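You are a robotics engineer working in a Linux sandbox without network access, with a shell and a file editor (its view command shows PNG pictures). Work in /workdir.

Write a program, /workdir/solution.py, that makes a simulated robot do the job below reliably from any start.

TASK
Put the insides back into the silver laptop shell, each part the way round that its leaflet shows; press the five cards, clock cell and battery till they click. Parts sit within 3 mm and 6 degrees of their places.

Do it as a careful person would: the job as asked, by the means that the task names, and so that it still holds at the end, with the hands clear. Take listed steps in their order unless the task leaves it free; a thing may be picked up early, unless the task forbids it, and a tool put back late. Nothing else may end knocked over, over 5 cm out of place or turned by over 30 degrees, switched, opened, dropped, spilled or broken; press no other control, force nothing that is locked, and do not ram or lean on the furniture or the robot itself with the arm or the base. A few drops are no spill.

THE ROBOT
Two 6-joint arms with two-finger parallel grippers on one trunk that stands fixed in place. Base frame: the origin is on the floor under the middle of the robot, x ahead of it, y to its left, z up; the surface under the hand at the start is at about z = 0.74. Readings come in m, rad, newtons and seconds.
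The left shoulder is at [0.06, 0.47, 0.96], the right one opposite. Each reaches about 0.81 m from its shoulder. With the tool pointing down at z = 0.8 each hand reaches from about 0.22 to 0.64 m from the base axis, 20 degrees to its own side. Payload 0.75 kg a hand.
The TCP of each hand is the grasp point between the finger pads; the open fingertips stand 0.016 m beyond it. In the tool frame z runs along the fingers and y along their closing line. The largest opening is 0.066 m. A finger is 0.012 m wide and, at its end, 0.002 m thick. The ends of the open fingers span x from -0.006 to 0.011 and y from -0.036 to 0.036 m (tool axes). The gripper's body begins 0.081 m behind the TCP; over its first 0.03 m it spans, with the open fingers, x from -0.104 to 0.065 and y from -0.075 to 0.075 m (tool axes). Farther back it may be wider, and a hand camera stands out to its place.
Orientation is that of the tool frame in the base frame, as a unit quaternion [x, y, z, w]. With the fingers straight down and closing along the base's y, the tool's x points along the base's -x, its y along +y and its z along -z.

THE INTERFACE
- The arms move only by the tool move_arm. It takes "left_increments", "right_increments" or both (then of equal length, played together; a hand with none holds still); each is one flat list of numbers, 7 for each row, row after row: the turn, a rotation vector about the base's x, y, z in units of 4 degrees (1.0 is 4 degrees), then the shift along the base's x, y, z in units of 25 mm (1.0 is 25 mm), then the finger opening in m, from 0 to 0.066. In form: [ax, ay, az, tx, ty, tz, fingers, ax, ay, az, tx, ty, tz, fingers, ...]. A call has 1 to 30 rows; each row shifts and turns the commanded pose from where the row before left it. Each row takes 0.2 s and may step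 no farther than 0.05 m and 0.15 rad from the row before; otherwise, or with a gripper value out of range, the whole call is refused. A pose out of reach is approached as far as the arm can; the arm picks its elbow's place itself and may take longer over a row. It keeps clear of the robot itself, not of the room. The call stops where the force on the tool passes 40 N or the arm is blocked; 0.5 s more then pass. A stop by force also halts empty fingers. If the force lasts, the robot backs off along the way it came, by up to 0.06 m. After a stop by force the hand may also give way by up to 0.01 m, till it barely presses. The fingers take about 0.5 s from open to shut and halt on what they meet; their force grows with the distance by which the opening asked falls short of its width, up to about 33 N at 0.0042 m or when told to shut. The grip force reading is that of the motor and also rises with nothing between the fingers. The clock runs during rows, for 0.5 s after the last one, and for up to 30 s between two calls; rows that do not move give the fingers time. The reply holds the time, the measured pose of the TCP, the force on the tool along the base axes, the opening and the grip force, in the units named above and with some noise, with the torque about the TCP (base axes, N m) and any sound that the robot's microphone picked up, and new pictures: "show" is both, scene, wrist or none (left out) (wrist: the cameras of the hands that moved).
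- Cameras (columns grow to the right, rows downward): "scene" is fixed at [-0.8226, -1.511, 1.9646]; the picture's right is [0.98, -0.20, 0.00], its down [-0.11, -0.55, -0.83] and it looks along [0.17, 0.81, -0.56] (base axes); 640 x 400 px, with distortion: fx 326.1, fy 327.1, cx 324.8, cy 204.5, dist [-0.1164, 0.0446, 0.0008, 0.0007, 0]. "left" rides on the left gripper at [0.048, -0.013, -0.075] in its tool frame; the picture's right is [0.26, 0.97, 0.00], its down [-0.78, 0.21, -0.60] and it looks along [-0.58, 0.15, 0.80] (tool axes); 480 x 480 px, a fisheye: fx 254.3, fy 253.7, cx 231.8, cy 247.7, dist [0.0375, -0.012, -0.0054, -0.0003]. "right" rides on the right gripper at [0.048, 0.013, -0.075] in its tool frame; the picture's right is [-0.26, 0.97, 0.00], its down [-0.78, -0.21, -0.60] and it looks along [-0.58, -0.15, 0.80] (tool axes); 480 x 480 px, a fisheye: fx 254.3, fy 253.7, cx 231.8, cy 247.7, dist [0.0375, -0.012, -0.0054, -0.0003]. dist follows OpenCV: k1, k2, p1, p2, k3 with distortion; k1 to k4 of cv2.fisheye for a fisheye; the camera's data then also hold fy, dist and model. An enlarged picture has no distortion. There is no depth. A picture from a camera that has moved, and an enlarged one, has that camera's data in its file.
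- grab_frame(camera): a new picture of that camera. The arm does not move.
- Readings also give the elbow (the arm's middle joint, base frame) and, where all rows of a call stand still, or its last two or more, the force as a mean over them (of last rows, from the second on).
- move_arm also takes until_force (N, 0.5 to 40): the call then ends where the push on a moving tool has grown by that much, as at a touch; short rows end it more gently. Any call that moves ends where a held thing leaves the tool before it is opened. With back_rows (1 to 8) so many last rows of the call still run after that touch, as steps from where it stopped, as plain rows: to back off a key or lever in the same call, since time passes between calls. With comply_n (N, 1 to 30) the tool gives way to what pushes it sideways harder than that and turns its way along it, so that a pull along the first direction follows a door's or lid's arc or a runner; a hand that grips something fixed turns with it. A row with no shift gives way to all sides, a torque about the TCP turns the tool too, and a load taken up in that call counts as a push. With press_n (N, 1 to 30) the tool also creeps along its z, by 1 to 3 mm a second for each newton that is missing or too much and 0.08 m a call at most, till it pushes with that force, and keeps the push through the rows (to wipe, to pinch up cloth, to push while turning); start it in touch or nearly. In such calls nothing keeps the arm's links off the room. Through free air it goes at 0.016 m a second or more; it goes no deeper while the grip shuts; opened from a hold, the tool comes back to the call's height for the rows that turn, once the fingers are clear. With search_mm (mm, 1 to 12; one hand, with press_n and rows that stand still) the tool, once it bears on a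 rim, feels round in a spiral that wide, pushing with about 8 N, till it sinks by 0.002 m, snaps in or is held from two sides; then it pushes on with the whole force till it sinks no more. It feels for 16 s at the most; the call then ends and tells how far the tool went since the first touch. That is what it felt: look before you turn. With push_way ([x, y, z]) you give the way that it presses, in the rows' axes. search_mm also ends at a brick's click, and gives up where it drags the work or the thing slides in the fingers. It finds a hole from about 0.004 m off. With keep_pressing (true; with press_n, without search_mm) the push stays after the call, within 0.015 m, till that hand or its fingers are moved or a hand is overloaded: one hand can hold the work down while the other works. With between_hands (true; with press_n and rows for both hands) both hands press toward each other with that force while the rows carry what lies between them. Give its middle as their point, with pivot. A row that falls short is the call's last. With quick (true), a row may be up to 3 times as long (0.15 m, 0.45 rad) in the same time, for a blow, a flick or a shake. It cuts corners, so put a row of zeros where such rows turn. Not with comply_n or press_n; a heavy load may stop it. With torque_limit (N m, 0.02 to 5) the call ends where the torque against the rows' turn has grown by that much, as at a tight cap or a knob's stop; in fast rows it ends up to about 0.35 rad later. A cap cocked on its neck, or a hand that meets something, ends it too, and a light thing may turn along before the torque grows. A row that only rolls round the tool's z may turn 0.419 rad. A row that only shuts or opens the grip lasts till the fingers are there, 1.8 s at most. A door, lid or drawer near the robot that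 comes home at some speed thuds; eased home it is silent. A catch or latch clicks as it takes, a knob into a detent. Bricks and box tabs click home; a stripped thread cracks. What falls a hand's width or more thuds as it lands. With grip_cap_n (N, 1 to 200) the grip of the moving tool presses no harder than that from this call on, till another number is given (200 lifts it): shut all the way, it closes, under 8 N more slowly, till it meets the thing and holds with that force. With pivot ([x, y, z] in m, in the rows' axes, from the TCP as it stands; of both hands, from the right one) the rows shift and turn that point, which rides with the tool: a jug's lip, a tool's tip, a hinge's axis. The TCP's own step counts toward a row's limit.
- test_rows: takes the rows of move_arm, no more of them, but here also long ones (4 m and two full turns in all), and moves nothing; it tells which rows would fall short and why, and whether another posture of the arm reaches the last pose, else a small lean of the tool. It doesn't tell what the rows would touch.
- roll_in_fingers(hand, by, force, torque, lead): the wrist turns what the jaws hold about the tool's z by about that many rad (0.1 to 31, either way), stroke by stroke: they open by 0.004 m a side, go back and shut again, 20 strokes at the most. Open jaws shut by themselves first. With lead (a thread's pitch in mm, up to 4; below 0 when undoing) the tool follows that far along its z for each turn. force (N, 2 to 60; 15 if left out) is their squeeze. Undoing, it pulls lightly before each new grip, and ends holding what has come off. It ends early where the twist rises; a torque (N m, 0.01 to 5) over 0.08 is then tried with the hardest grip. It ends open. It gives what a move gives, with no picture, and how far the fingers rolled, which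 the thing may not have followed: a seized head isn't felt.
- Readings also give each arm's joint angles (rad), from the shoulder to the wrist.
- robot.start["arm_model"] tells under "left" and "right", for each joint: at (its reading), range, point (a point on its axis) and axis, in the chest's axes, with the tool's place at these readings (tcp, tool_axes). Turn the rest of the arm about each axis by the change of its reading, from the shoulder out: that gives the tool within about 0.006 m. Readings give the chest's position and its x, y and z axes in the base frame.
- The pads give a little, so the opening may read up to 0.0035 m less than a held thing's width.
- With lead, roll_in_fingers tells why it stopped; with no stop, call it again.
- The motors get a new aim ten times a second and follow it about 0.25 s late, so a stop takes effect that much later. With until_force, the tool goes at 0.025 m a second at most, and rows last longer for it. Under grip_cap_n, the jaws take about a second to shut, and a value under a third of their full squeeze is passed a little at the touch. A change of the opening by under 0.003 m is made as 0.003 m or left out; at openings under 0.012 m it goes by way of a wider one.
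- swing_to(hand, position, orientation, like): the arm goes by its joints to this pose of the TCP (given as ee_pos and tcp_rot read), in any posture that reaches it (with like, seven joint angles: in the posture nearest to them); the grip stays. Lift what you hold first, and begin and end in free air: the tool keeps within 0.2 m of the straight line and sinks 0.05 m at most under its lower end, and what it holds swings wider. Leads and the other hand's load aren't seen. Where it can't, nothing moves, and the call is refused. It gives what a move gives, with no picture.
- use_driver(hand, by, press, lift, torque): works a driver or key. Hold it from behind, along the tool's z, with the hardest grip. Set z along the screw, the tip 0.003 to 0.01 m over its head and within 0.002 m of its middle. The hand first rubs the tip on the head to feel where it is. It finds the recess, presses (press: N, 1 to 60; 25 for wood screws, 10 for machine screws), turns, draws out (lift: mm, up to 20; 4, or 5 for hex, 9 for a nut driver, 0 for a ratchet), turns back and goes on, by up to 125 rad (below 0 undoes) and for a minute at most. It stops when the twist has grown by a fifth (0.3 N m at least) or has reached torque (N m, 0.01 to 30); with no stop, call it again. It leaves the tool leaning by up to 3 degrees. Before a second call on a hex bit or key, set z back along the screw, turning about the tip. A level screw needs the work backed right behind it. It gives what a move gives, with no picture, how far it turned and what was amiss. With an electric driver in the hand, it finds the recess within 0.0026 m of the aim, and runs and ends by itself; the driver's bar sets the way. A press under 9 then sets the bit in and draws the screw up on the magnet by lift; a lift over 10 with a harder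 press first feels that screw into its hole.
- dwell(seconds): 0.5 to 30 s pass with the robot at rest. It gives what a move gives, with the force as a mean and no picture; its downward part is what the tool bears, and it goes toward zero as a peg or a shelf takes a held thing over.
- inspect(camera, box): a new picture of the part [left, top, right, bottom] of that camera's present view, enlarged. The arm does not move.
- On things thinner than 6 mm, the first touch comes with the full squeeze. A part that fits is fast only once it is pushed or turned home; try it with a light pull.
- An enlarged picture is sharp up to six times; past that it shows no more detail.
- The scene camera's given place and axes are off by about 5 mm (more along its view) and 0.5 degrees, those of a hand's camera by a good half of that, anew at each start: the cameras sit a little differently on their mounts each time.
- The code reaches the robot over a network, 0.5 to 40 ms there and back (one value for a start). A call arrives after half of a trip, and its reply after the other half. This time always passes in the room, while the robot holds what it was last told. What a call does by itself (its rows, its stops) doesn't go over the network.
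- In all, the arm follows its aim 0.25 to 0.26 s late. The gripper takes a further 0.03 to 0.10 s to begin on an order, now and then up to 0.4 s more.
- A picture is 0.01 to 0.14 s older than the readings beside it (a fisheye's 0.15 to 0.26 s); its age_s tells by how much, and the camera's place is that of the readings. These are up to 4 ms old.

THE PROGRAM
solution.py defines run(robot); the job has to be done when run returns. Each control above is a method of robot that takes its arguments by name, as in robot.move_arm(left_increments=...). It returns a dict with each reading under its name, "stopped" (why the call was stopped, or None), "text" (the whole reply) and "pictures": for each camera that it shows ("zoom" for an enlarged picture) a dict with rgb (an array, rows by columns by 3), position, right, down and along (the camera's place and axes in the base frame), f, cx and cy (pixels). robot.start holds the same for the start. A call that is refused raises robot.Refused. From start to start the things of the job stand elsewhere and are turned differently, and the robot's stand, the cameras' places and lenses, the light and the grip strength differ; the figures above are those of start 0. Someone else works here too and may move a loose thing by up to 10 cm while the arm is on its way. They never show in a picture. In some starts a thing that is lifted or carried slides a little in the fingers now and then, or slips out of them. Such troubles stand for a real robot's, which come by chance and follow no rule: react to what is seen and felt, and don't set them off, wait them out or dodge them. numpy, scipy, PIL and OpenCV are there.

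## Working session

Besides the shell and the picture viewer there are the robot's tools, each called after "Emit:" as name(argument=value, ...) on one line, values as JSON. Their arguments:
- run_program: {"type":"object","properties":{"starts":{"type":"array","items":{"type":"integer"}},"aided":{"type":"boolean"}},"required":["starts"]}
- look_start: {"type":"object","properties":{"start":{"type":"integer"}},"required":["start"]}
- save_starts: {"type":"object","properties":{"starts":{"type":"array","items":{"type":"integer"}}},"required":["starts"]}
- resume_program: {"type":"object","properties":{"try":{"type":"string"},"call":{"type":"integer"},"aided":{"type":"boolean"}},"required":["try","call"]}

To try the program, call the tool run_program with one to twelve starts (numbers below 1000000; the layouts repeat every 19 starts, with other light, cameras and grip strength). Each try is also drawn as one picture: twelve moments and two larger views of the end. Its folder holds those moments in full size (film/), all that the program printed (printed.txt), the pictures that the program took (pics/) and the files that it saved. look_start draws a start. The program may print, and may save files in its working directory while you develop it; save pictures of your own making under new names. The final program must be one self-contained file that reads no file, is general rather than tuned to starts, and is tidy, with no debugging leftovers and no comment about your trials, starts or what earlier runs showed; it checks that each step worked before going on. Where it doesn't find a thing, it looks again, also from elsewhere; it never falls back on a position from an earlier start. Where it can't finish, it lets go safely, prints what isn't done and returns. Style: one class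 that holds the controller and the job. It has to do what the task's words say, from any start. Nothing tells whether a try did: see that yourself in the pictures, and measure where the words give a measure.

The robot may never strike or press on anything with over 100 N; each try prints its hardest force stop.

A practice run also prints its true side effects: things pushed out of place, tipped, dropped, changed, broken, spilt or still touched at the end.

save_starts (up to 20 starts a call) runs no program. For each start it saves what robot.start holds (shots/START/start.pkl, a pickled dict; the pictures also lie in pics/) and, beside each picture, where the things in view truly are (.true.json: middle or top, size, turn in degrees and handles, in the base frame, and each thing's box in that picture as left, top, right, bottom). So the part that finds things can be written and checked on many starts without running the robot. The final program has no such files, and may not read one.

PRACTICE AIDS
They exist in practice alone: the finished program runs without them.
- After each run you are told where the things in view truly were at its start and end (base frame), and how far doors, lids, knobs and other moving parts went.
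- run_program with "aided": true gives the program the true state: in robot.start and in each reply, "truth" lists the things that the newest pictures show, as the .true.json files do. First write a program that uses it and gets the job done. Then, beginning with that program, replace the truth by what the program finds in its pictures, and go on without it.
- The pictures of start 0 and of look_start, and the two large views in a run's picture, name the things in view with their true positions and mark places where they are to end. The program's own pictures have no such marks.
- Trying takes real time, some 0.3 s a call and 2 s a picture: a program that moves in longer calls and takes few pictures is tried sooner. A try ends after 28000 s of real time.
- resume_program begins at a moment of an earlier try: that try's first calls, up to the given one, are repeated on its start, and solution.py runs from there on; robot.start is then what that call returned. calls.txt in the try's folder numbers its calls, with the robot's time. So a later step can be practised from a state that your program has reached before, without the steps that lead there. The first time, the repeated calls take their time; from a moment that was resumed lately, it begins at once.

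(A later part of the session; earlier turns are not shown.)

```bash
cd /workdir && cat src/m_motion.py && grep -n -i battery src/*.py
```

```text
# ---------------------------------------------------------------------------------------------------------------------
# The robot and its job.

TABLE = .74  # The table's height before it is measured.
ROOM = .26  # How far away a part is put that is in another's way.
TIP = pose((.003, 0, .0165))  # The point between the fingertips, in the tool's frame.
LENS = {'left': np.array([.045, -.013, -.0915]), 'right': np.array([.045, .013, -.0915])}  # From that point.
PARKED = {hand: pose((.3, SHOULDER[hand][1], .93), tool_axes(0)) for hand in HANDS}
TUCKED = .3, 1.85, 0, 1  # The four middle joints of an arm that is drawn in.

# Points of the gripper that have to keep before the face of the robot's stand, or above its top and the arms' bases.
BULK = MM * np.array([*product((-105, 55), (-20, 20), (-110, -134, -158)),
                      *product((-24, 21), (-65, 65), (-35, -78, -121))])
STAND, STAND_TOP, BASE_TOP = .181, .845, .891

# For calibration: well marked spots of the shell, the headings and leans to view them with, and the spread of the
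# unknowns, which are each arm's joint offsets and camera mount, and the shell's pose.
LANDMARKS = MM * np.array([(-115, 80, 8), (110, 85, 8), (-115, -25, 8), (135, -90, 8),
                           (55, -80, 8), (45, 45, 8), (-80, -95, 8)])
POSTURES = (0, 5), (0, -20), (0, 42), (70, 18), (140, -8), (-70, 30), (-140, -8), (0, 30), (35, 42)
ERROR_SPREAD = np.array([.02, .01, .01, .04, .04, .04, .003, .003, .003, .006, .006, .006] * 2
                        + [.1, .1, .001, .0002, .0002, .2])

# The middles of the wide views that cover one half of the table.
SWEEP = (.29, .13), (.48, .11), (.67, .11), (.67, .32), (.48, .32), (.29, .32), (.29, .53), (.48, .53), (.67, .53)


class LaptopAssembler:
    """Puts the parts back into the laptop. A step that does not work out raises a RuntimeError and is tried anew."""

    def __init__(self, robot):
        self.robot = robot
        self.reading = robot.start
        self.troubles = RuntimeError, ValueError, cv2.error, robot.Refused
        self.clicks = 0
        self.random = np.random.default_rng(0)

        self.offsets = {hand: np.zeros(6) for hand in HANDS}
        self.aim = {hand: self.joints(hand) + slack(hand, self.joints(hand))[0] for hand in HANDS}
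        self.opening = dict.fromkeys(HANDS, WIDEST)
        self.held = dict.fromkeys(HANDS)
        self.barred = []  # Poses at which an arm has come too near to the robot itself.

        self.mount = {hand: np.eye(4) for hand in HANDS}
        self.light = dict.fromkeys(HANDS, 0)
        self.blur = dict.fromkeys(HANDS, 5 * MM)  # How well the fingers' place in a picture is known.
        self.optics = {}
        for hand in HANDS:
            picture = robot.start['pictures'][hand]
            self.optics[hand] = picture['f'], (picture['cx'], picture['cy']), self.lens(hand, picture)

        self.table = TABLE
        self.mat = None  # Its outline.
        self.bare = []  # The table beside the mat.
        self.clutter = []  # The pads and the leaflet.
        self.dropped = set()  # The kinds of parts that may lie anywhere and any way up.
        self.tried_berths = []
        self.shell = SimpleNamespace(kind='shell', solids=SHAPES['shell'], pose=None)
        self.parts = []
        for kind, base, x, y, z, yaw in STEPS:
            self.parts.append(SimpleNamespace(
                kind=kind, solids=SHAPES[kind], pose=None,
                base=next(thing for thing in (self.shell, *self.parts) if thing.kind == base),
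                home=flat(x * MM, y * MM, z * MM, yaw * DEG),
                placed=False, clicked=False, trouble='its turn did not come',
                clicks=0,  # The count of clicks heard before it was put in.
                misses=0,  # Grips or nudges in a row that came to nothing.
                rest=np.zeros(3),  # Where in the shell the last nudge left it.
                shunned=[],  # Grips with which it did not get to where it should.
                lying=None))  # While a plate stands on edge: what it was, and where, when it lay flat.

    # Moving. All poses are those of the point between the fingertips.

    def joints(self, hand):
        """The joint angles as read, refined from the tool's pose, which is read more finely."""
        rough = np.array(self.reading[hand + '_joint angles'])[[0, 1, 3, 4, 5, 6]] * MIRROR[hand]
        tool = pose(self.reading[hand + '_ee_pos'], Rotation.from_quat(self.reading[hand + '_tcp_rot']).as_matrix())
        fine = backward(hand, tool, rough)
        return fine if np.abs(fine - rough).max() < .03 else rough

    def tip(self, hand, q=None):
        """Where the fingertips truly are, or would be at some joint readings."""
        return forward(hand, (self.joints(hand) if q is None else q) + self.offsets[hand])[0] @ TIP

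    def solve(self, hand, tip, near=None):
        return backward(hand, tip @ inverse(TIP), near) - self.offsets[hand]

    def line(self, hand, goals, pace, start=None, near=None):
        """Joint angles along straight lines through the goals, one set for each row."""
        start, path = (self.tip(hand), [self.joints(hand)]) if start is None else (start, [near])
        for goal in goals:
            step = difference(goal, start)
            count = int(max(norm(step[:3]) / pace, norm(step[3:]) / min(.11, 10 * pace))) + 1
            for share in np.arange(1, count + 1) / count:
                path.append(self.solve(hand, nudged(start, step * share), path[-1]))
                if np.isnan(path[-1]).any():
                    raise RuntimeError('out of reach')
            start = goal
        return path[1:]

    def send(self, hand, aims, **options):
        """Plays the joints' aims as rows; gives the reason if the robot stops."""
        rows, before = [], forward(hand, self.aim[hand])[0]
        for aim in aims:
            after = forward(hand, aim)[0]
            step = difference(after, before)
            count = int(max(norm(step[:3]) / .048, norm(step[3:]) / .145)) + 1
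            rows += [[*step[3:] / count / (4 * DEG), *step[:3] / count / .025, self.opening[hand]]] * count
            before = after
        for first in range(0, len(rows), 30):
            increments = [float(value) for row in rows[first:first + 30] for value in row]
            self.reading = self.robot.move_arm(**{hand + '_increments': increments}, **options)
            self.clicks += any(sound in self.reading['text'] for sound in ('snap', 'click'))
            if self.reading['stopped']:
                self.aim[hand] = self.joints(hand)
                if self.held[hand] and 'left the tool' in self.reading['stopped']:
                    self.lose(hand)
                return self.reading['stopped']
        self.aim[hand] = aims[-1]
        return None

    def play(self, hand, path, push=(0, 0, 0), opening=None, wait=0, free=True, **options):
        """Follows joint angles, aiming ahead by the joints' sag and friction and by the force to push with.
        After a motion through free air, where the arm has come to rest tells where its aim truly is."""
        if opening is not None:
            self.opening[hand] = float(np.clip(opening, 0, WIDEST))
        start = before = self.joints(hand)
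        sense, aims = np.zeros(6), []
        for q, force in zip(path, np.broadcast_to(push, (len(path), 3))):
            sense = np.clip(sense + (q - before) / .0007, -1, 1)
            sag, band = slack(hand, q)
            aims.append(q + sag + band * sense + force @ forward(hand, q)[1][:3] / STIFFNESS)
            before = q
        stopped = self.send(hand, aims + [aims[-1] if aims else self.aim[hand]] * wait, **options)
        if free and not stopped:
            q = self.joints(hand)
            sag, band = slack(hand, q)
            slid = (q - start) * sense > .0015
            lead = self.aim[hand] - q - sag
            self.aim[hand] = self.aim[hand] + .7 * (np.where(slid, band * sense, np.clip(lead, -band, band)) - lead)
        return stopped

    def move(self, hand, *goals, pace=.02, **options):
        return self.play(hand, self.line(hand, goals, pace), **options)

    def steering(self, hand, goal):
        """What the held part, or else the fingertips, lack to a goal in x, y, z and turn, and the joint steps for each
        of these. The shoulder does the upright part, and the wrist, which has the least friction, the rest."""
        place = self.tip(hand) @ self.held[hand].place if self.held[hand] else self.tip(hand)
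        tool, jacobian = forward(hand, self.joints(hand) + self.offsets[hand])
        jacobian[:3] += np.cross(jacobian[3:].T, (place - tool)[:3, 3]).T
        steps, rows = np.eye(6)[:, [1, 3, 4, 5]], [0, 1, 2, 5]
        return difference(goal, place)[rows], steps @ np.linalg.inv((jacobian @ steps)[rows])

    def bearing(self, hand):
        """The upward force that the shoulder feels, its own friction included."""
        force = np.array(self.reading.get(hand + '_mean force', self.reading[hand + '_ft_force']))
        lever = apply(self.tip(hand), (0, 0, -HAND)) - SHOULDER[hand]
        return force[2] - lever[2] * (force[:2] @ lever[:2]) / (lever[:2] @ lever[:2])

    def hover(self, hand, tip):
        """Comes down slowly to a pose; gives the bearing beyond which the hand can be taken to touch something."""
        self.move(hand, tip, pace=.004, wait=2)
        heavy = self.held[hand] and HANDLING[self.held[hand].part.kind].squeeze > 50
        return np.clip(self.bearing(hand), 0 if heavy else 2.2, 4) + 2.5

    def lower(self, hand, goal, stop, rim, touch):
        """Lets the hand down to the height `stop` over a goal, or till it touches, and gives the height reached.
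        It is lined up with the goal by the time that it passes the height of a rim."""
        patience = 5
        for _ in range(40):
            miss, steps = self.steering(hand, goal)
            height = -miss[2]
            if height < stop + .4 * MM or self.bearing(hand) > touch:
                break
            ground = rim if height > rim - 1.5 * MM else max(stop, 0)
            sink = min(height - stop, max(1.1 * MM, (height - ground) / 2), 3 * MM if self.held[hand] else np.inf)
            if height < rim - 1.5 * MM and self.held[hand]:
                miss *= 0
            elif patience and rim < height < rim + 2.5 * MM and norm(miss[:2]) + .02 * abs(miss[3]) > .45 * MM:
                sink, patience = 0, patience - 1
            self.send(hand, [self.aim[hand] + steps @ (miss * (.7, .7, 0, .7) - (0, 0, sink, 0))] * 3)
            if "robot's body" in self.reading['text']:
                self.barred.append(self.tip(hand))
                raise RuntimeError('the arm would meet the robot')
        return height

    def hop(self, hand, goal, rise):
        """Lifts the hand a little and leaves it ready to come down toward a goal."""
        miss, steps = self.steering(hand, goal)
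        aim = self.aim[hand] + steps @ (miss * (1, 1, 0, 1) + (0, 0, rise, 0))
        over = aim + steps[:, 2] * 1.5 * MM - 2 * slack(hand, self.joints(hand))[1] * (0, 1, 0, 0, 0, 0)
        self.send(hand, [over, over, (over + aim) / 2, aim, aim, aim])

    def withdraw(self, hand, back=(0, 0, 0)):
        tip = shifted(self.tip(hand), back)
        self.move(hand, shifted(tip, UP * .004), self.raised(hand, tip, tip[2, 3] + .03), pace=.006)

    def headroom(self, hand, tips):
        """How far the gripper keeps from the robot's own stand, as a share of a safe distance."""
        x, y, z = np.moveaxis(apply(tips, BULK), -1, 0)
        top = np.where(np.abs(y - SHOULDER[hand][1]) < .06, BASE_TOP, STAND_TOP)
        return np.minimum(np.maximum((x - STAND) / .02, (z - top) / .04).min(-1), 1)

    def allowed(self, hand, tips, margin=.02):
        """Whether the arm reaches poses with its gripper clear of the table and of the robot's own stand."""
        free = self.headroom(hand, tips) > 0
        for tip in self.barred:
            free &= (norm((tips - tip)[..., :3, 3]) > .04) | (norm(norm((tips - tip)[..., :3, :3])) > .3)
        lowest = (tips[..., 2, :3] @ BODY.T).min(-1) + tips[..., 2, 3]
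        return free & (lowest > self.table + .022) & (leeway(self.solve(hand, tips)) > margin)

    def ceiling(self, points, reach):
        """A height that is safely above all that lies within reach of some points."""
        tops = [apply(thing.pose, corners(thing.solids))[:, 2].max() for thing in self.things(*self.clutter)
                if norm(points[..., :2] - thing.pose[:2, 3]).min() < reach]
        top = max(tops, default=self.table)
        return top + np.clip(.6 * (top - self.table), .018, .035)

    def bulk(self, hand, tips):
        """Points of a hand and of its load at some poses."""
        hold = self.held[hand]
        load = [apply(hold.place, corners(hold.part.solids))] if hold else []
        return apply(tips, np.vstack([gripper(self.opening[hand]), *load]))

    def brushes(self, hand, tips):
        """Whether a hand or its load would come near the leaflet at any of some poses."""
        leaflets = [thing for thing in self.clutter if thing.kind == 'leaflet']
        return (clearance(self.bulk(hand, np.array(tips)), leaflets) < .012).any()

    def raised(self, hand, tip, height):
        """A pose with the hand and its load above a height, drawn in as far as the arm's reach needs."""
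        rise = max(0, height - self.bulk(hand, tip)[:, 2].min())
        inward = unit((SHOULDER[hand] - tip[:3, 3]) * (1, 1, 0))
        for back in np.arange(0, .15, .005):
            goal = shifted(tip, UP * rise + inward * back)
            if leeway(self.solve(hand, goal)) > -.01:
                return goal
        return tip

    def arc(self, hand, start, goal, first, height):
        """Joint angles along a straight line above a height, with the wrist turning the way that its joints allow."""
        last = self.solve(hand, goal)
        if np.isnan(last).any():
            raise RuntimeError('out of reach')
        count = int(max(norm(goal[:3, 3] - start[:3, 3]) / .035, np.abs(last - first).max() / .12)) + 1
        path = []
        for share in np.arange(1, count + 1) / count:
            q = first + share * (last - first)
            tip = pose(start[:3, 3] + share * (goal - start)[:3, 3], self.tip(hand, q)[:3, :3])
            straight = self.solve(hand, self.raised(hand, tip, height), q)
            path.append(straight if leeway(straight) > -.01 else q)
        return path

    def crossing(self, hand, start, goal, first, height):
        """An arc or, where the leaflet stands in its way, three of them by way of poses with the arm drawn in."""
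        path = self.arc(hand, start, goal, first, height)
        if self.brushes(hand, [self.tip(hand, q) for q in path]):
            tucked = [forward(hand, np.r_[q[0], TUCKED, q[5]])[0] @ TIP for q in (first, path[-1])]
            path = [first]
            for before, after in pairwise([start, *(self.raised(hand, tip, height) for tip in tucked), goal]):
                path += self.arc(hand, before, after, path[-1], height)
        return path

    def travel(self, hand, goal, **options):
        """Takes a hand to a pose, above everything on the table and with the other hand out of the way."""
        other = HANDS[hand == 'left']
        if norm((self.tip(other) - goal)[:2, 3]) < .36 and norm((self.tip(other) - PARKED[other])[:3, 3]) > .05:
            self.travel(other, PARKED[other])
        start, hold = self.tip(hand), self.held[hand]
        step = difference(goal, start)
        if norm(step[:2]) < .012 and norm(step[3:]) < .15:
            self.move(hand, goal, **options)
            return
        reach = .12 + (norm(corners(hold.part.solids)).max() if hold else .08)
        height = self.ceiling(np.linspace(start[:2, 3], goal[:2, 3], 20), reach)
        height = max(height, self.table + (.042 if hold else .075))
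        first, last = (self.raised(hand, tip, height) for tip in (start, goal))
        path = self.line(hand, [first, first], .015) if first[2, 3] > start[2, 3] else []
        path += self.crossing(hand, first, last, path[-1] if path else self.joints(hand), height)
        path += self.line(hand, [last, goal], .015, last, path[-1]) if last[2, 3] > goal[2, 3] else []
        if self.play(hand, path, **options):
            raise RuntimeError(f'the {hand} arm was stopped on its way')
src/b_models.py:120:        # Seats of the hinges and speakers, the battery, the caddy, the reader, the port board and the jack.
src/b_models.py:194:    'battery': (
src/b_models.py:244:    ('battery', 'shell', 0, 94.8, 4, 0),
src/b_models.py:249:CLICKING = (*CARDS, 'cell', 'battery')
src/b_models.py:277:    'battery': [(x, 0, 90, 44, z, abs(x) / 20 + (z < 7)) for x in (-20, -10, 0, 10, 20) for z in (2, 9.5)],
src/b_models.py:282:TOWING = {'battery': [(x, 0, 90, 44, 9.5, .5) for x in (-90, -70, -45, 45, 70, 90)]}
src/b_models.py:297:        (['battery'], 200, 8.3, 4.5),
src/q_handle.py:172:        if part.kind == 'battery':
src/q_handle.py:187:        The battery and the cell only have to lie near enough to be pressed in.
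src/q_handle.py:189:        roughly, least = part.kind in ('battery', 'cell'), .76 if part.kind in ('port', 'reader') else .55
```

```bash
cd /workdir && ls runs/069_start210 | head -80 | tr '\n' ' '; grep -n -i 'battery' runs/069_start210/log.txt | head -30; sed -n 228,330p src/b_models.py
```

```text
V0080.pkl V0755.pkl V1142.pkl calls.txt film film.png fit0084_0.pkl fit0093_1.pkl fit0095_2.pkl fit0096_3.pkl fit0115_4.pkl fit0115_5.pkl fit0115_6.pkl fit0117_7.pkl fit0117_8.pkl fit0117_9.pkl fit0121_10.pkl fit0131_11.pkl fit0131_12.pkl fit0131_13.pkl fit0131_14.pkl fit0131_15.pkl fit0136_16.pkl fit0137_17.pkl fit0159_18.pkl fit0159_19.pkl fit0159_20.pkl fit0163_21.pkl fit0163_22.pkl fit0163_23.pkl fit0167_24.pkl fit0174_25.pkl fit0176_26.pkl fit0177_27.pkl fit0196_28.pkl fit0196_29.pkl fit0196_30.pkl fit0200_31.pkl fit0207_32.pkl fit0211_33.pkl fit0222_34.pkl fit0228_35.pkl fit0231_36.pkl fit0240_37.pkl fit0246_38.pkl fit0248_39.pkl fit0249_40.pkl fit0265_41.pkl fit0265_42.pkl fit0265_43.pkl fit0265_44.pkl fit0265_45.pkl fit0265_46.pkl fit0265_47.pkl fit0268_48.pkl fit0268_49.pkl fit0268_50.pkl fit0273_51.pkl fit0278_52.pkl fit0281_53.pkl fit0282_54.pkl fit0298_55.pkl fit0298_56.pkl fit0298_57.pkl fit0300_58.pkl fit0300_59.pkl fit0300_60.pkl fit0300_61.pkl fit0300_62.pkl fit0300_63.pkl fit0300_64.pkl fit0305_65.pkl fit0311_66.pkl fit0314_67.pkl fit0324_68.pkl fit0330_69.pkl fit0333_70.pkl fit0334_71.pkl fit0353_72.pkl fit0353_73.pkl 4:80  > spots battery
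397:755  > spots battery
562:985 STATE battery t=1824 cpu=114
564:988    route battery cinf left w59 tip[-89.1   0.5  12.4] lean-36 
565:988  > make_room battery
600:1016 STATE battery t=1887 cpu=120
602:1018    route battery c17.7 left w59 tip[-89.1   0.5  12.4] lean36 RELAY [652.2 217.1 -0.7 | -0.9 -0.1 -63.7] TOW
603:1018  > pick battery
604:1020      fit battery q0.87 n404 [1.6 -0.4 0.3 | 0.4 0.2 0.4] z-0.4
607:1028 STATE battery t=1916 cpu=122
608:1030    examine battery False q0.26 [640.5 194.0 6.1 | -0.2 0.7 121.3] []
609:1032  > spots battery
611:1034    route battery c1.7 left w44 tip[ 0.6 -0.  12. ] lean30 
612:1034  > pick battery
613:1036      fit battery q0.97 n238 [-0.2 -0.3 -0.4 | -0.1 -0.3 0.1] z0.0
618:1046      fit battery q0.92 n242 [0.2 0.4 -0.2 | 0.1 -0.4 0.1] z10.8
619:1046    route battery c0.8 left w44 tip[ 0.2 -0.4 11.5] lean30 
621:1048      fit battery q0.90 n232 [-0.2 -0.2 0.0 | 0.0 0.4 -0.0] z34.5
625:1062      fit battery q0.89 n213 [-0.1 0.6 4.5 | 0.5 -4.5 0.5] z-735.5
626:1062      fit battery q0.91 n216 [0.8 0.3 3.8 | 0.9 -4.1 0.6] z-734.6
627:1062    inspect battery True [-0.0 0.6 5.4 | 0.5 -5.1 0.5][-0.0 0.6 -0.0 | -0.0 -0.0 0.5]
629:1068    press battery True
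    ('jack', 'shell', 136.6, -108.2, 4, 0),
    ('board', 'shell', -22.5, -25.3, 7.8, 0),
    ('chip', 'board', -35.5, 57.4, 5.6, 0),
    ('pipe', 'board', -91.5, 57.4, -2, 0),
    ('memory', 'board', 49.8, 47.5, 5.1, 0),
    ('memory', 'board', 49.8, -40.8, 5.1, 0),
    ('cell', 'board', 2.7, -63, 4.5, 0),
    ('modem', 'board', -41.5, -63, 5.1, 0),
    ('radio', 'board', -41.5, -16.8, 5.1, 0),
    ('storage', 'board', 6.7, 57.4, 5.1, 0),
    ('port', 'shell', 164, -92.1, 4, 0),
    ('reader', 'shell', 92, -92.1, 4, 0),
    ('caddy', 'shell', -143, -66.2, 4, 0),
    ('drive', 'shell', 120.7, 1.9, 4, 180),
    ('speaker', 'shell', -122, 96, 4, 0),
    ('speaker', 'shell', 122, 96, 4, 0),
    ('battery', 'shell', 0, 94.8, 4, 0),
    ('hinge', 'shell', -161, 96.1, 9.8, 180),
    ('hinge', 'shell', 161, 96.1, 9.8, 0))
CARDS = ('memory', 'storage', 'modem', 'radio')
THIN = (*CARDS, 'chip', 'cell')
CLICKING = (*CARDS, 'cell', 'battery')
UNDER = {**dict.fromkeys(THIN, ['board']), 'pipe': ['blower', 'chip']}


# ---------------------------------------------------------------------------------------------------------------------
# The gripper, in the frame of the point between its fingertips, and the ways to pinch the parts.

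WIDEST = .066
FINGER = MM * np.array([(5, .2, 0), (-5, .2, 0), (5, 2, 0), (-5, 2, 0),
                        (-40, 9, -95), (-40, 46, -95), (23, 9, -95), (23, 46, -95)])
BODY = MM * np.array([*product(np.linspace(-107, 62, 7), np.linspace(-75, 75, 5), (-97, -127))])

# Where to pinch each part: x, y, the closing line's direction, the width there, the fingertips' height, and a cost.
PINCHES = {
    'blower': ([(0, y, 0, 60, 3, abs(y) / 20) for y in (-10, 0, 10)]
               + [(x, 0, 90, 60, 3, abs(x) / 20) for x in (-10, 0, 10)]),
    'jack': [(0, 0, 0, 12, 6.5, 0), (0, 0, 90, 16, 6.5, .2)],
    'board': [(0, 0, 0, 26, 5, 0), (0, 0, 90, 26, 5, 0)],
    'chip': [(0, 0, 0, 34.8, -.6, 0), (0, 0, 90, 34.8, -.6, .2)],
    'pipe': [(-20, 28, 90, 7.7, 9.5, .2), (-10, 28, 90, 7.7, 9.5, 0), (16, 12.7, 39, 7.7, 9.5, .3)],
    'memory': [(0, y, 0, 30, -.3, abs(y) / 20) for y in (-12, 0, 12)],
    'storage': [(0, 0, 0, 22, -.3, .6), (0, 0, 90, 42, -.3, 0)],
    'modem': [(0, 0, 0, 26, -.3, .6), (0, 0, 90, 22, -.3, 0)],
    'radio': [(0, 0, 0, 30, -.3, .6), (0, 0, 90, 27, -.3, 0)],
    'cell': [(0, 0, direction, 20, .3, 0) for direction in range(0, 180, 30)],
    'port': [(5, 0, 90, 34, 2.5, 0), (5, -10, 0, 15, 4.6, .8), (5, 10, 0, 15, 4.6, .8)],
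    'reader': [(0, -4, 0, 53.8, 2.5, .2), (-8, -4, 90, 32.8, 2.5, 0)],
    'speaker': [(0, 0, 0, 24, 4, 0), (0, 0, 90, 38, 6, .1), (0, 0, 0, 24, 6, .2)],
    'battery': [(x, 0, 90, 44, z, abs(x) / 20 + (z < 7)) for x in (-20, -10, 0, 10, 20) for z in (2, 9.5)],
    'hinge': [(12, 0, 0, 6, 25, 0), (12, 0, 90, 12, 25, .2)],
    'upright caddy': [(0, 0, 0, 9.4, 48, 0)],
    'upright drive': [(0, 0, 0, 13, 104, 0)],
}
TOWING = {'battery': [(x, 0, 90, 44, 9.5, .5) for x in (-90, -70, -45, 45, 70, 90)]}

# The squeeze in N (200 is the full one), the height of what guides a part into its place,
# and how far above its place it may be let go.
HANDLING = {
    kind: SimpleNamespace(squeeze=squeeze, rim=rim * MM, drop=drop * MM) for kinds, squeeze, rim, drop in (
        (CARDS, 12, 2.8, 1.6),
        (['chip'], 12, 1.8, 1.2),
        (['cell'], 10, 3, 1.3),
        (['blower'], 20, 10.7, 0),
        (['board'], 200, 5.2, 0),
        (['pipe'], 20, 6, 0),
        (['jack', 'port', 'reader'], 15, 4.7, 0),
        (['speaker'], 25, 5.7, 0),
        (['hinge'], 15, 5.7, 0),
        (['battery'], 200, 8.3, 4.5),
        (['upright caddy'], 200, 5.5, 1.8),
        (['upright drive'], 200, 7.2, 1.8)) for kind in kinds}


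def overturned(kind):
    """The shape of a part that lies on its back, where it shows no marks."""
    solids = SHAPES[kind]
    return moved(solids[:1], flat(0, 0, max(solid.high for solid in solids) - solids[0].high))


def end_pinches(solid, height):
    """Pinches across each of the four ends of a solid."""
    size = np.ptp(solid.outline, axis=0) / MM
    return [(*np.roll((end * max(0, size[axis] / 2 - 9), 0), axis), 90 - 90 * axis, size[1 - axis], height, 0)
            for axis in (0, 1) for end in SIDES]


# A small part that slips out of the fingers may land on its back, and the jack also on a side.
FALLEN = {'fallen ' + kind: kind for kind in (*THIN, 'blower', 'port', 'reader', 'speaker', 'jack')}
SHAPES.update({name: overturned(kind) for name, kind in FALLEN.items()})
FALLEN.update({'sidelong jack': 'jack', 'endwise jack': 'jack'})
SHAPES.update({'fallen cell': disc(0, 0, 20, 0, 2.6, 'black') + disc(0, 0, 18.8, 2.6, 3.2, 'metal'),
               'sidelong jack': box(0, 0, 14.2, 15.8, 0, 11.8, 'yellow'),
               'endwise jack': box(0, 0, 14.2, 11.8, 0, 15.8, 'yellow')})
HANDLING.update({name: HANDLING[kind] for name, kind in FALLEN.items()})
PINCHES.update({name: end_pinches(SHAPES[name][0], -.3 if kind in THIN else 4) for name, kind in FALLEN.items()})


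def fingers(tip, gap, margin):
    """The corners of both fingers, grown by a margin."""
    grown = (FINGER[:, None] + margin * np.array([(1, 1, 1), (1, -1, 1), (-1, -1, 1), (-1, 1, 1)])).reshape(-1, 3)
    return [apply(tip, (grown + (0, gap / 2, 0)) * (1, side, 1)) for side in SIDES]
```

```bash
cd /workdir && cat src/o_find.py
```

```text
    # Keeping track of the things on the table.

    def things(self, *without):
        """Everything that is known to lie on the table."""
        without = [*without, *(hold.part for hold in self.held.values() if hold)]
        return [thing for thing in (self.shell, *self.parts, *self.clutter)
                if thing.pose is not None and all(thing is not other for other in without)]

    def loose(self, without):
        return [part for part in self.parts if part is not without and not part.placed and part.pose is not None]

    def assembly(self, base, without=None):
        """A thing and all the parts that it holds."""
        return [base] + join(self.assembly(part, without) for part in self.parts
                             if part.base is base and part.placed and part is not without)

    def update(self, thing, place):
        """Notes a new pose of a thing, and of the parts that it holds."""
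        change = place @ inverse(thing.pose)
        for member in self.assembly(thing):
            member.pose = squared(change @ member.pose)

    def reshape(self, part, kind):
        part.kind, part.solids = kind, SHAPES[kind]

    def middle(self, part, place=None):
        """The point of a part to look at."""
        return apply(part.pose if place is None else place, UP * part.solids[0].high)

    def span(self, part):
        """The size of a view that shows a part and what is round it."""
        return .03 + 2 * norm(corners(part.solids)[:, :2]).max()

    def surface(self, points, *without):
        """The height of whatever lies under a point or under several."""
        heights = self.table + np.arange(0, .03, .001)
        free = clearance(np.atleast_2d(points) * (1, 1, 0) + heights[:, None, None] * UP, self.things(*without)) > 0
        return heights[np.argmax(free)]

    def masked(self, views, part, *others):
        """The views without what stands higher than a part, and without brackets that could pass for its edges."""
        top, obstacles = self.middle(part)[2] + MM, []
        for thing in self.things(part, *others, *self.clutter):
            solids = thing.solids[1:] if thing.kind in ('shell', 'board') else thing.solids
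            alike = part.solids[0].colour if thing is self.shell else None
            solids = [solid for solid in solids if thing.pose[2, 3] + solid.high > top or solid.colour == alike]
            obstacles += bodies(solids, thing.pose)
        return [hide(view, obstacles) for view in views]

    def register(self, base, view, without=None):
        """Measures the shell or the board, with all that it holds, afresh in a view.
        Gives its pose as it appears there. The pipe hangs askew over the shell's floor and is no guide to that."""
        members = [member for member in self.assembly(base, without) if member.kind != 'pipe' or base is not self.shell]
        before = base.pose
        focus = before @ pose(apply(inverse(before), view.point) * (1, 1, 0))
        solids = [solid for member in members for solid in moved(member.solids, inverse(focus) @ member.pose)
                  if solid.outline.min(0).max() < view.size and solid.outline.max(0).min() > -view.size]
        for error in (2 * MM, 8 * MM):
            doubt = [error, error, .0015, .006, .006, 6 * error]
            found = fit(solids, focus, self.masked([view], *members), doubt, 2 * error)
            if found.count > 25 and found.quality > (.4 if found.count > 150 and error < 3 * MM else .5):
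                break
        else:
            raise RuntimeError(f'the {base.kind} is not where it was')
        change = inverse(focus) @ found.pose
        self.update(self.shell, focus @ flat(*change[:2, 3], 0, yaw_of(change)) @ inverse(focus) @ self.shell.pose)
        return found.pose @ inverse(focus) @ before

    def follow_shell(self, point):
        """Measures the shell near a point; where it has moved far, finds it anew."""
        try:
            self.register(self.shell, self.look(point, .24))
        except RuntimeError:
            before = self.shell.pose
            view = self.look(before[:3, 3], .46)
            for _, x, y, yaw in search('shell', survey(view, view.point, .36, .003), 3):
                turned = wrap(2 * (yaw - yaw_of(before))) / 2
                self.update(self.shell, flat(x, y, 0, turned) @ pose(UP * self.table, before[:3, :3]))
                with suppress(RuntimeError):
                    self.register(self.shell, view)
                    return
            self.update(self.shell, before)

    # Finding the parts.

    def overview(self, x, y, size=.38):
        view = self.look(np.array([x, y, self.table + .008]), size, [HANDS[int(y < 0)]], tilt=0)
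        view.plan = survey(view, view.point, size / 2, .001)
        discount(view.plan, view.camera[:3, 3], self.assembly(self.shell) + self.bare)
        return view

    def sweep(self):
        """Looks over the whole table and finds the parts that are not in their places, the large ones first."""
        views = [self.overview(x, y * side) for side in SIDES for x, y in SWEEP]
        self.chart(views)
        loose = [(part, part.pose) for part in self.parts if not part.placed and not part.lying]
        for part, _ in loose:
            part.pose = None
        for part, before in sorted(loose, key=lambda pair: -self.span(pair[0])):
            if not self.spot(part, views):
                part.pose = before
        return views

    def chart(self, views):
        """Finds the mat, the pink pads and the leaflet."""
        step, cells, origin = .004, 400, np.array([.1, -.8])
        xs, ys = np.meshgrid(*(origin[:, None] + np.arange(cells) * step))
        ground = np.dstack([xs, ys, np.full_like(xs, self.table)])
        shares, total = np.zeros((2, cells, cells)), np.full((cells, cells), 1e-9)
        for view in views:
            plan = survey(view, np.array([.9, 0, self.table]), .8, step)
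            weight = plan.seen * unit(ground - view.camera[:3, 3])[..., 2] ** 16
            shares += weight * [likeness(plan, 'mat'), likeness(plan, 'pink')]
            total += weight
        mat, pink = shares / total > .35

        def patches(mask, size):
            mask = cv2.morphologyEx(np.uint8(mask), cv2.MORPH_OPEN, np.ones((size, size)))
            outlines = cv2.findContours(mask, cv2.RETR_EXTERNAL, cv2.CHAIN_APPROX_SIMPLE)[0]
            return [np.float32(origin + line[:, 0] * step) for line in outlines if cv2.contourArea(line) > 200]

        def obstacle(kind, outline, slabs):
            outline = cv2.convexHull(outline)[:, 0] / MM
            solids = join(prism(outline + (back, 0), 0, high, 'white') for back, high in slabs)
            return SimpleNamespace(kind=kind, solids=solids, pose=flat(0, 0, self.table))

        self.mat = cv2.convexHull(np.vstack(patches(mat, 7)))
        self.bare = [
            SimpleNamespace(solids=box(500, side * 200, 800, 400, 0, 0, 'slate'), pose=flat(0, edge, self.table))
            for side, edge in zip(SIDES, (self.mat[..., 1].min(), self.mat[..., 1].max()))]
        inside = cv2.fillConvexPoly(np.zeros((cells, cells), np.uint8), np.int32((self.mat - origin) / step), 1) > 0
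        pink = cv2.morphologyEx(np.uint8(pink & inside), cv2.MORPH_CLOSE, np.ones((5, 5))) > 0
        emptied = all(part.placed for part in self.parts if part.kind in THIN)
        slab = [(0, (PEDESTAL if emptied else PAD) / MM)]
        self.clutter = [obstacle('pad', cv2.boxPoints(cv2.minAreaRect(outline)), slab) for outline in patches(pink, 3)]
        leaning = [(.3 * high - 12, high) for high in range(40, 360, 40)]
        self.clutter += [obstacle('leaflet', outline, leaning)
                         for outline in patches(inside & ~mat & ~pink & (total > 1e-6), 17) if outline[:, 0].min() > .6]

    def recognise(self, kind, guess, views, error, method=fit):
        """The best fit of a kind of part near a guess, whichever way round it lies."""
        uneven = clearance(apply(guess, corners(SHAPES[kind])) - UP * .03, [self.shell, *self.clutter]) < .003
        tilted = kind == 'pipe' or uneven and FALLEN.get(kind, kind) in self.dropped
        doubt, fits = doubts(kind, error, .004, .1 if tilted else .03, .1), []
        for name in [name for name in FALLEN if FALLEN[name] == FALLEN.get(kind)] or [kind]:
            length, width, _ = np.ptp(corners(SHAPES[name]), axis=0)
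            square = abs(length - width) < .0045 and 'cell' not in name
            symmetric = name in EQUAL_TURNS or name in FALLEN or 'upright' in name
            yaws = range(0, 180 if symmetric else 360, 90 if square else 180)
            for (x, y), yaw in product([(0, 0), *SLIDES.get(name, [])], yaws):
                if not (x or y) or max(found.quality for found in fits) < .88:
                    start = guess @ flat(x * MM, y * MM, 0, yaw * DEG)
                    fits.append((fit if x or y else method)(SHAPES[name], start, views, doubt, error))
                    fits[-1].kind = name
        return max(fits, key=lambda found: found.quality + .02 * (found is fits[0]))

    def candidates(self, part, views):
        """The likeliest places of a part in wide views, the best first, each with its score and its view.
        Places where a like part is known to be, and those far off the mat, are passed over."""
        if 'cell' in part.kind:
            places = [(place, view) for view in views for place in circles(view, pose(view.point), view.size / 2)]
            alike = ['blower']
        else:
            places = [(place, view) for view in views for place in search(part.kind, view.plan)]
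            alike = PINCHES if self.may_have_fallen(part) else THIN if part.kind in THIN else [part.kind]
        taken = [(other.pose[:2, 3], .006 if other.placed and other.kind in THIN else .02)
                 for other in self.things(part) if other.kind in alike]
        beyond, chosen = .06 if part.pose is None else .14, []
        for (score, x, y, yaw), view in sorted(places, key=lambda pair: -pair[0][0]):
            known = any(norm(spot - (x, y)) < radius for spot, radius in taken)
            if score >= .27 and not known and cv2.pointPolygonTest(self.mat, (x, y), True) >= -beyond:
                taken.append((np.array([x, y]), .02))
                chosen.append((score, flat(x, y, view.point[2], yaw), view))
        return chosen[:6]

    def resting_heights(self, part, place):
        """The heights at which a part may lie at a place: on a pedestal, on what is under it, or across things."""
        point = place[:3, 3]
        under, top = self.surface(point, part), self.surface(apply(place, .7 * footprint(part.solids)), part)
        padded = part.kind in THIN and under > self.surface(point, part, *self.clutter)
        across = part.kind in self.dropped and top > under + .003
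        return [z for z, possible in ((self.table + PEDESTAL, padded), (under, True), (top, across)) if possible]

    def spots(self, part, views, count=1):
        """The likeliest few fits of a part in wide views. The cell is too small there for a fit."""
        error, fits = .003 if part.kind in FALLEN else .005, []
        for score, place, view in self.candidates(part, views):
            if sum(found.score > score for found in fits) >= count:
                break
            point, levels = place[:3, 3], []
            showing = [other for other in views if other is view or np.abs(project(other, point) - 240).max() < 220]
            steepest = sorted(showing, key=lambda other: unit(point - other.camera[:3, 3])[2])[:3]
            for z in self.resting_heights(part, place):
                x, y, _ = sighted_at(view, point, z + part.solids[0].high)
                guess = pose((x, y, z), place[:3, :3])
                found = SimpleNamespace(pose=guess, quality=1)
                if 'cell' not in part.kind:
                    found = self.recognise(part.kind, guess, steepest, error)
                found.score = score * min(1, found.quality / .75)
                if found.quality <= .45:
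                    found.pose, found.score = guess, score * .3
                levels.append(found)
            fits.append(max(levels, key=lambda found: (found.score, found.quality)))
        return sorted(fits, key=lambda found: (found.score, found.quality), reverse=True)[:count]

    def spot(self, part, views):
        """Seeks a part in wide views; tells whether it is found beyond much doubt."""
        for best in self.spots(part, views):
            if best.score > (.75 if 'cell' in part.kind else .27 if best.quality > .8 else .36):
                part.pose = best.pose
                return True
        return False

    def ground(self, part, place):
        """The height of the lowest ground under a part at a place."""
        return min(self.surface(point, part) for point in apply(place, footprint(part.solids, .04)))

    def credible(self, part, found, view):
        """Whether a fit is above the ground, is not that of a fitted part, and, on a plain back, shows its colour."""
        known = self.assembly(self.shell, part)
        return (found.pose[2, 3] > self.ground(part, found.pose) - 3 * MM
                and all(norm((found.pose - thing.pose)[:3, 3]) > 3 * MM for thing in known[1:])
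                and (found.kind not in FALLEN or colouring(view, SHAPES[found.kind][0], found.pose, known) > .22))

    def reconsider(self, part, found, views):
        """Checks the fit of a part that has fallen, and tries whether it rather leans on something."""
        point, points, fits = found.pose[:3, 3], corners(part.solids), [found]
        if FALLEN.get(part.kind) == 'jack':
            fits += silhouettes(views[0], np.r_[point[:2], self.surface(point, part)])
        if found.quality > .25 and not any(each.quality > .8 and self.credible(part, each, views[0]) for each in fits):
            ground = self.ground(part, found.pose)
            tilts = [25, 45, 65] if FALLEN.get(part.kind, part.kind) in THIN else [20]
            for side, tilt in (0, 0), *product(range(4), np.radians(tilts)):
                middle = sighted_at(views[0], point, ground + np.ptp(points[:, side % 2]) / 2 * np.sin(tilt))
                leaning = quarter(side) @ pose(rotation=turn([0, tilt, 0])) @ quarter(-side)
                fits.append(self.recognise(part.kind, flat(*middle, yaw_of(found.pose)) @ leaning, views, .005))
        for each in fits:
            each.quality = each.quality - .1 * (each.pose[2, 2] < .97) if self.credible(part, each, views[0]) else 0
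        return max(fits, key=lambda each: each.quality + .02 * (each is found))

    def cell_poses(self, part, view, top):
        """The ways in which a fallen cell may rest, its top seen at a point: level, or leaning on uneven ground."""
        ground, fittings = self.ground(part, pose(top)), self.assembly(self.shell, part)
        uneven = self.surface(top + footprint(part.solids), part) > ground + 2 * MM
        for heading, tilt in np.radians([(0, 0), *product(range(0, 360, 45), (18, 30, 42) if uneven else ())]):
            rotation = turn(tilt * np.array([np.cos(heading), np.sin(heading), 0]))
            rise = rotation[:, 2] * SHAPES['cell'][0].high
            for z in ground + .01 * np.sin(tilt) + np.arange(0, .016, .002):
                place = pose(sighted_at(view, top, z + rise[2]) - rise, rotation)
                if clearance(apply(place, footprint(part.solids)), fittings) > -1.5 * MM:
                    yield place
                    break

    def identify_cell(self, part, view):
        """The fit of the cell in a close view, if it is there. Its empty holder looks a little like it."""
        fallen, middle, fits = self.may_have_fallen(part), self.middle(part), []
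        (_, x, y, _), = circles(view, pose(middle), .03, 1)
        places = self.cell_poses(part, view, np.array([x, y, middle[2]])) if fallen else [flat(x, y, part.pose[2, 3])]
        for place in places:
            top = place @ flat(0, 0, SHAPES['cell'][0].high)
            (score, *spot, _), = circles(view, top, .016, 1, (2, 4, 6, 8))
            place = shifted(place, (*(spot - top[:2, 3]), 0))
            fits.append(SimpleNamespace(kind='cell', pose=place, quality=score - .04 * (place[2, 2] < .99)))
        found = max(fits, key=lambda each: each.quality, default=None)
        holder = not part.placed and norm((part.base.pose @ part.home)[:2, 3] - (x, y)) < .006
        if not found or found.quality < (.53 if holder or norm(middle[:2] - (x, y)) > .01 else .4):
            return None
        if fallen and marking(view, SHAPES['cell'][0], found.pose) < .04:
            found.kind = 'fallen cell'
            return found if part.kind == found.kind else None
        finer = self.recognise('cell', found.pose, [view], .005, refit)
        return finer if finer.quality > .8 else found

    def identify(self, part, views):
        """The fit of a part in a close view, if it is there. One that is sought as fallen may prove to lie face up."""
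        found = self.recognise(part.kind, part.pose, views, .012 if part.kind in PLATES else .005, refit)
        if part.lying:
            standing = flat(*found.pose[:2, 3], self.surface(found.pose[:3, 3], part), yaw_of(found.pose))
            if abs(standing[2, 3] - found.pose[2, 3]) > 2 * MM:
                found = self.recognise(part.kind, standing, views, .005, refit)
            return found if found.quality > .65 else None
        if not self.may_have_fallen(part):
            return found if found.quality > .55 else None
        found = self.reconsider(part, found, views)
        if part.kind not in FALLEN:
            return found if face_up(views[0], found) else None
        proper = self.recognise(FALLEN[part.kind], found.pose, views, .003)
        if face_up(views[0], proper) and proper.quality > found.quality - .2 and self.credible(part, proper, views[0]):
            found = proper
        return found if found.quality > .6 else None

    def examine(self, part, wish=None):
        """Takes a close look at a part where it is thought to be; gives the view if it is there."""
        size = self.span(part) + (.12 if part.lying else 0)
        view = self.look(self.middle(part), size, wish=wish)
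        views = self.masked([view], part)
        if part.lying and self.recognise(part.lying.kind, part.lying.pose, views, .012, refit).quality > .7:
            self.flatten(part, part.lying.pose)
        found = self.identify_cell(part, view) if 'cell' in part.kind else self.identify(part, views)
        if not found:
            return None
        self.reshape(part, found.kind)
        self.update(part, found.pose)
        return views[0]

    def may_have_fallen(self, part):
        return part.kind in FALLEN or part.kind in self.dropped and part.kind in FALLEN.values()

    def glimpses(self, part):
        """Ever wider sets of views to seek a part in, beginning with none at all."""
        if part.pose is not None:
            x, y = part.pose[:2, 3]
            yield []
            for size in (.22, .38) if part.kind in self.dropped and self.span(part) < .12 else (.38,):
                yield [self.overview(x, y, size)]
        yield self.sweep()

    def sight(self, part, views):
        """Seeks a part in wide views and makes sure from close by. One that has fallen may show but faintly."""
        if not views or not self.may_have_fallen(part):
            return (not views or self.spot(part, views)) and self.examine(part)
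        for view in views:
            discount(view.plan, view.camera[:3, 3], self.loose(part))
        before = part.pose
        for found in self.spots(part, views, 3):
            part.pose = found.pose
            with suppress(RuntimeError):
                if found.score > (.45 if 'cell' in part.kind else .15) and self.examine(part):
                    return True
        part.pose = before
        return False

    def salvage(self, part, views):
        """Seeks a part as lying on its back or side, takes one step toward righting it, and says if it was found."""
        kind = part.kind
        try:
            self.reshape(part, 'fallen ' + kind)
            if not self.sight(part, views):
                return False
            if part.kind in FALLEN:
                self.fetch(part)
            return True
        finally:
            self.reshape(part, kind)

    def locate(self, part, turns=6):
        """Finds a part: where it was last seen, else round about there, else anywhere on the table.
        Rights it if it has fallen over."""
        if part.lying and part.misses < 3 and (self.examine(part) or self.examine(part, (60, 10))):
            return
        if part.lying:
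            self.flatten(part, part.lying.pose)
        for views in self.glimpses(part):
            part.placed = part.placed and not views
            if self.sight(part, views):
                return
            if turns and self.may_have_fallen(part) and self.salvage(part, views):
                self.locate(part, turns - 1)
                return
        part.pose = None
        self.dropped.add(part.kind)
        raise RuntimeError('it was not found')

    def hinges_swapped(self, left, right):
        """Looks at both hinges, from more sides while in doubt; tells whether each has been taken for the other."""
        evidence = 0
        for wish in (0, 5), (70, 15), (-70, 15):
            for hinge, sign in (left, 1), (right, -1):
                view = self.examine(hinge, wish)
                if view:
                    evidence += sign * handedness(view, hinge.pose)
                else:
                    self.locate(hinge)
            if abs(evidence) > 4:
                break
        return evidence > 0

    def pair_off(self, part):
        """Of two loose hinges, gives each the place that is its own; of two loose speakers, the nearer place."""
        twins = [other for other in self.loose(None) if other.kind == part.kind]
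        if len(twins) < 2 or part.kind not in ('hinge', 'speaker'):
            return
        one, other = twins
        if part.kind == 'hinge':
            swapped = self.hinges_swapped(one, other)
        else:
            swapped = (one.pose - other.pose)[:2, 3] @ (self.shell.pose @ (one.home - other.home))[:2, 3] < 0
        if swapped:
            one.pose, other.pose = other.pose, one.pose
```

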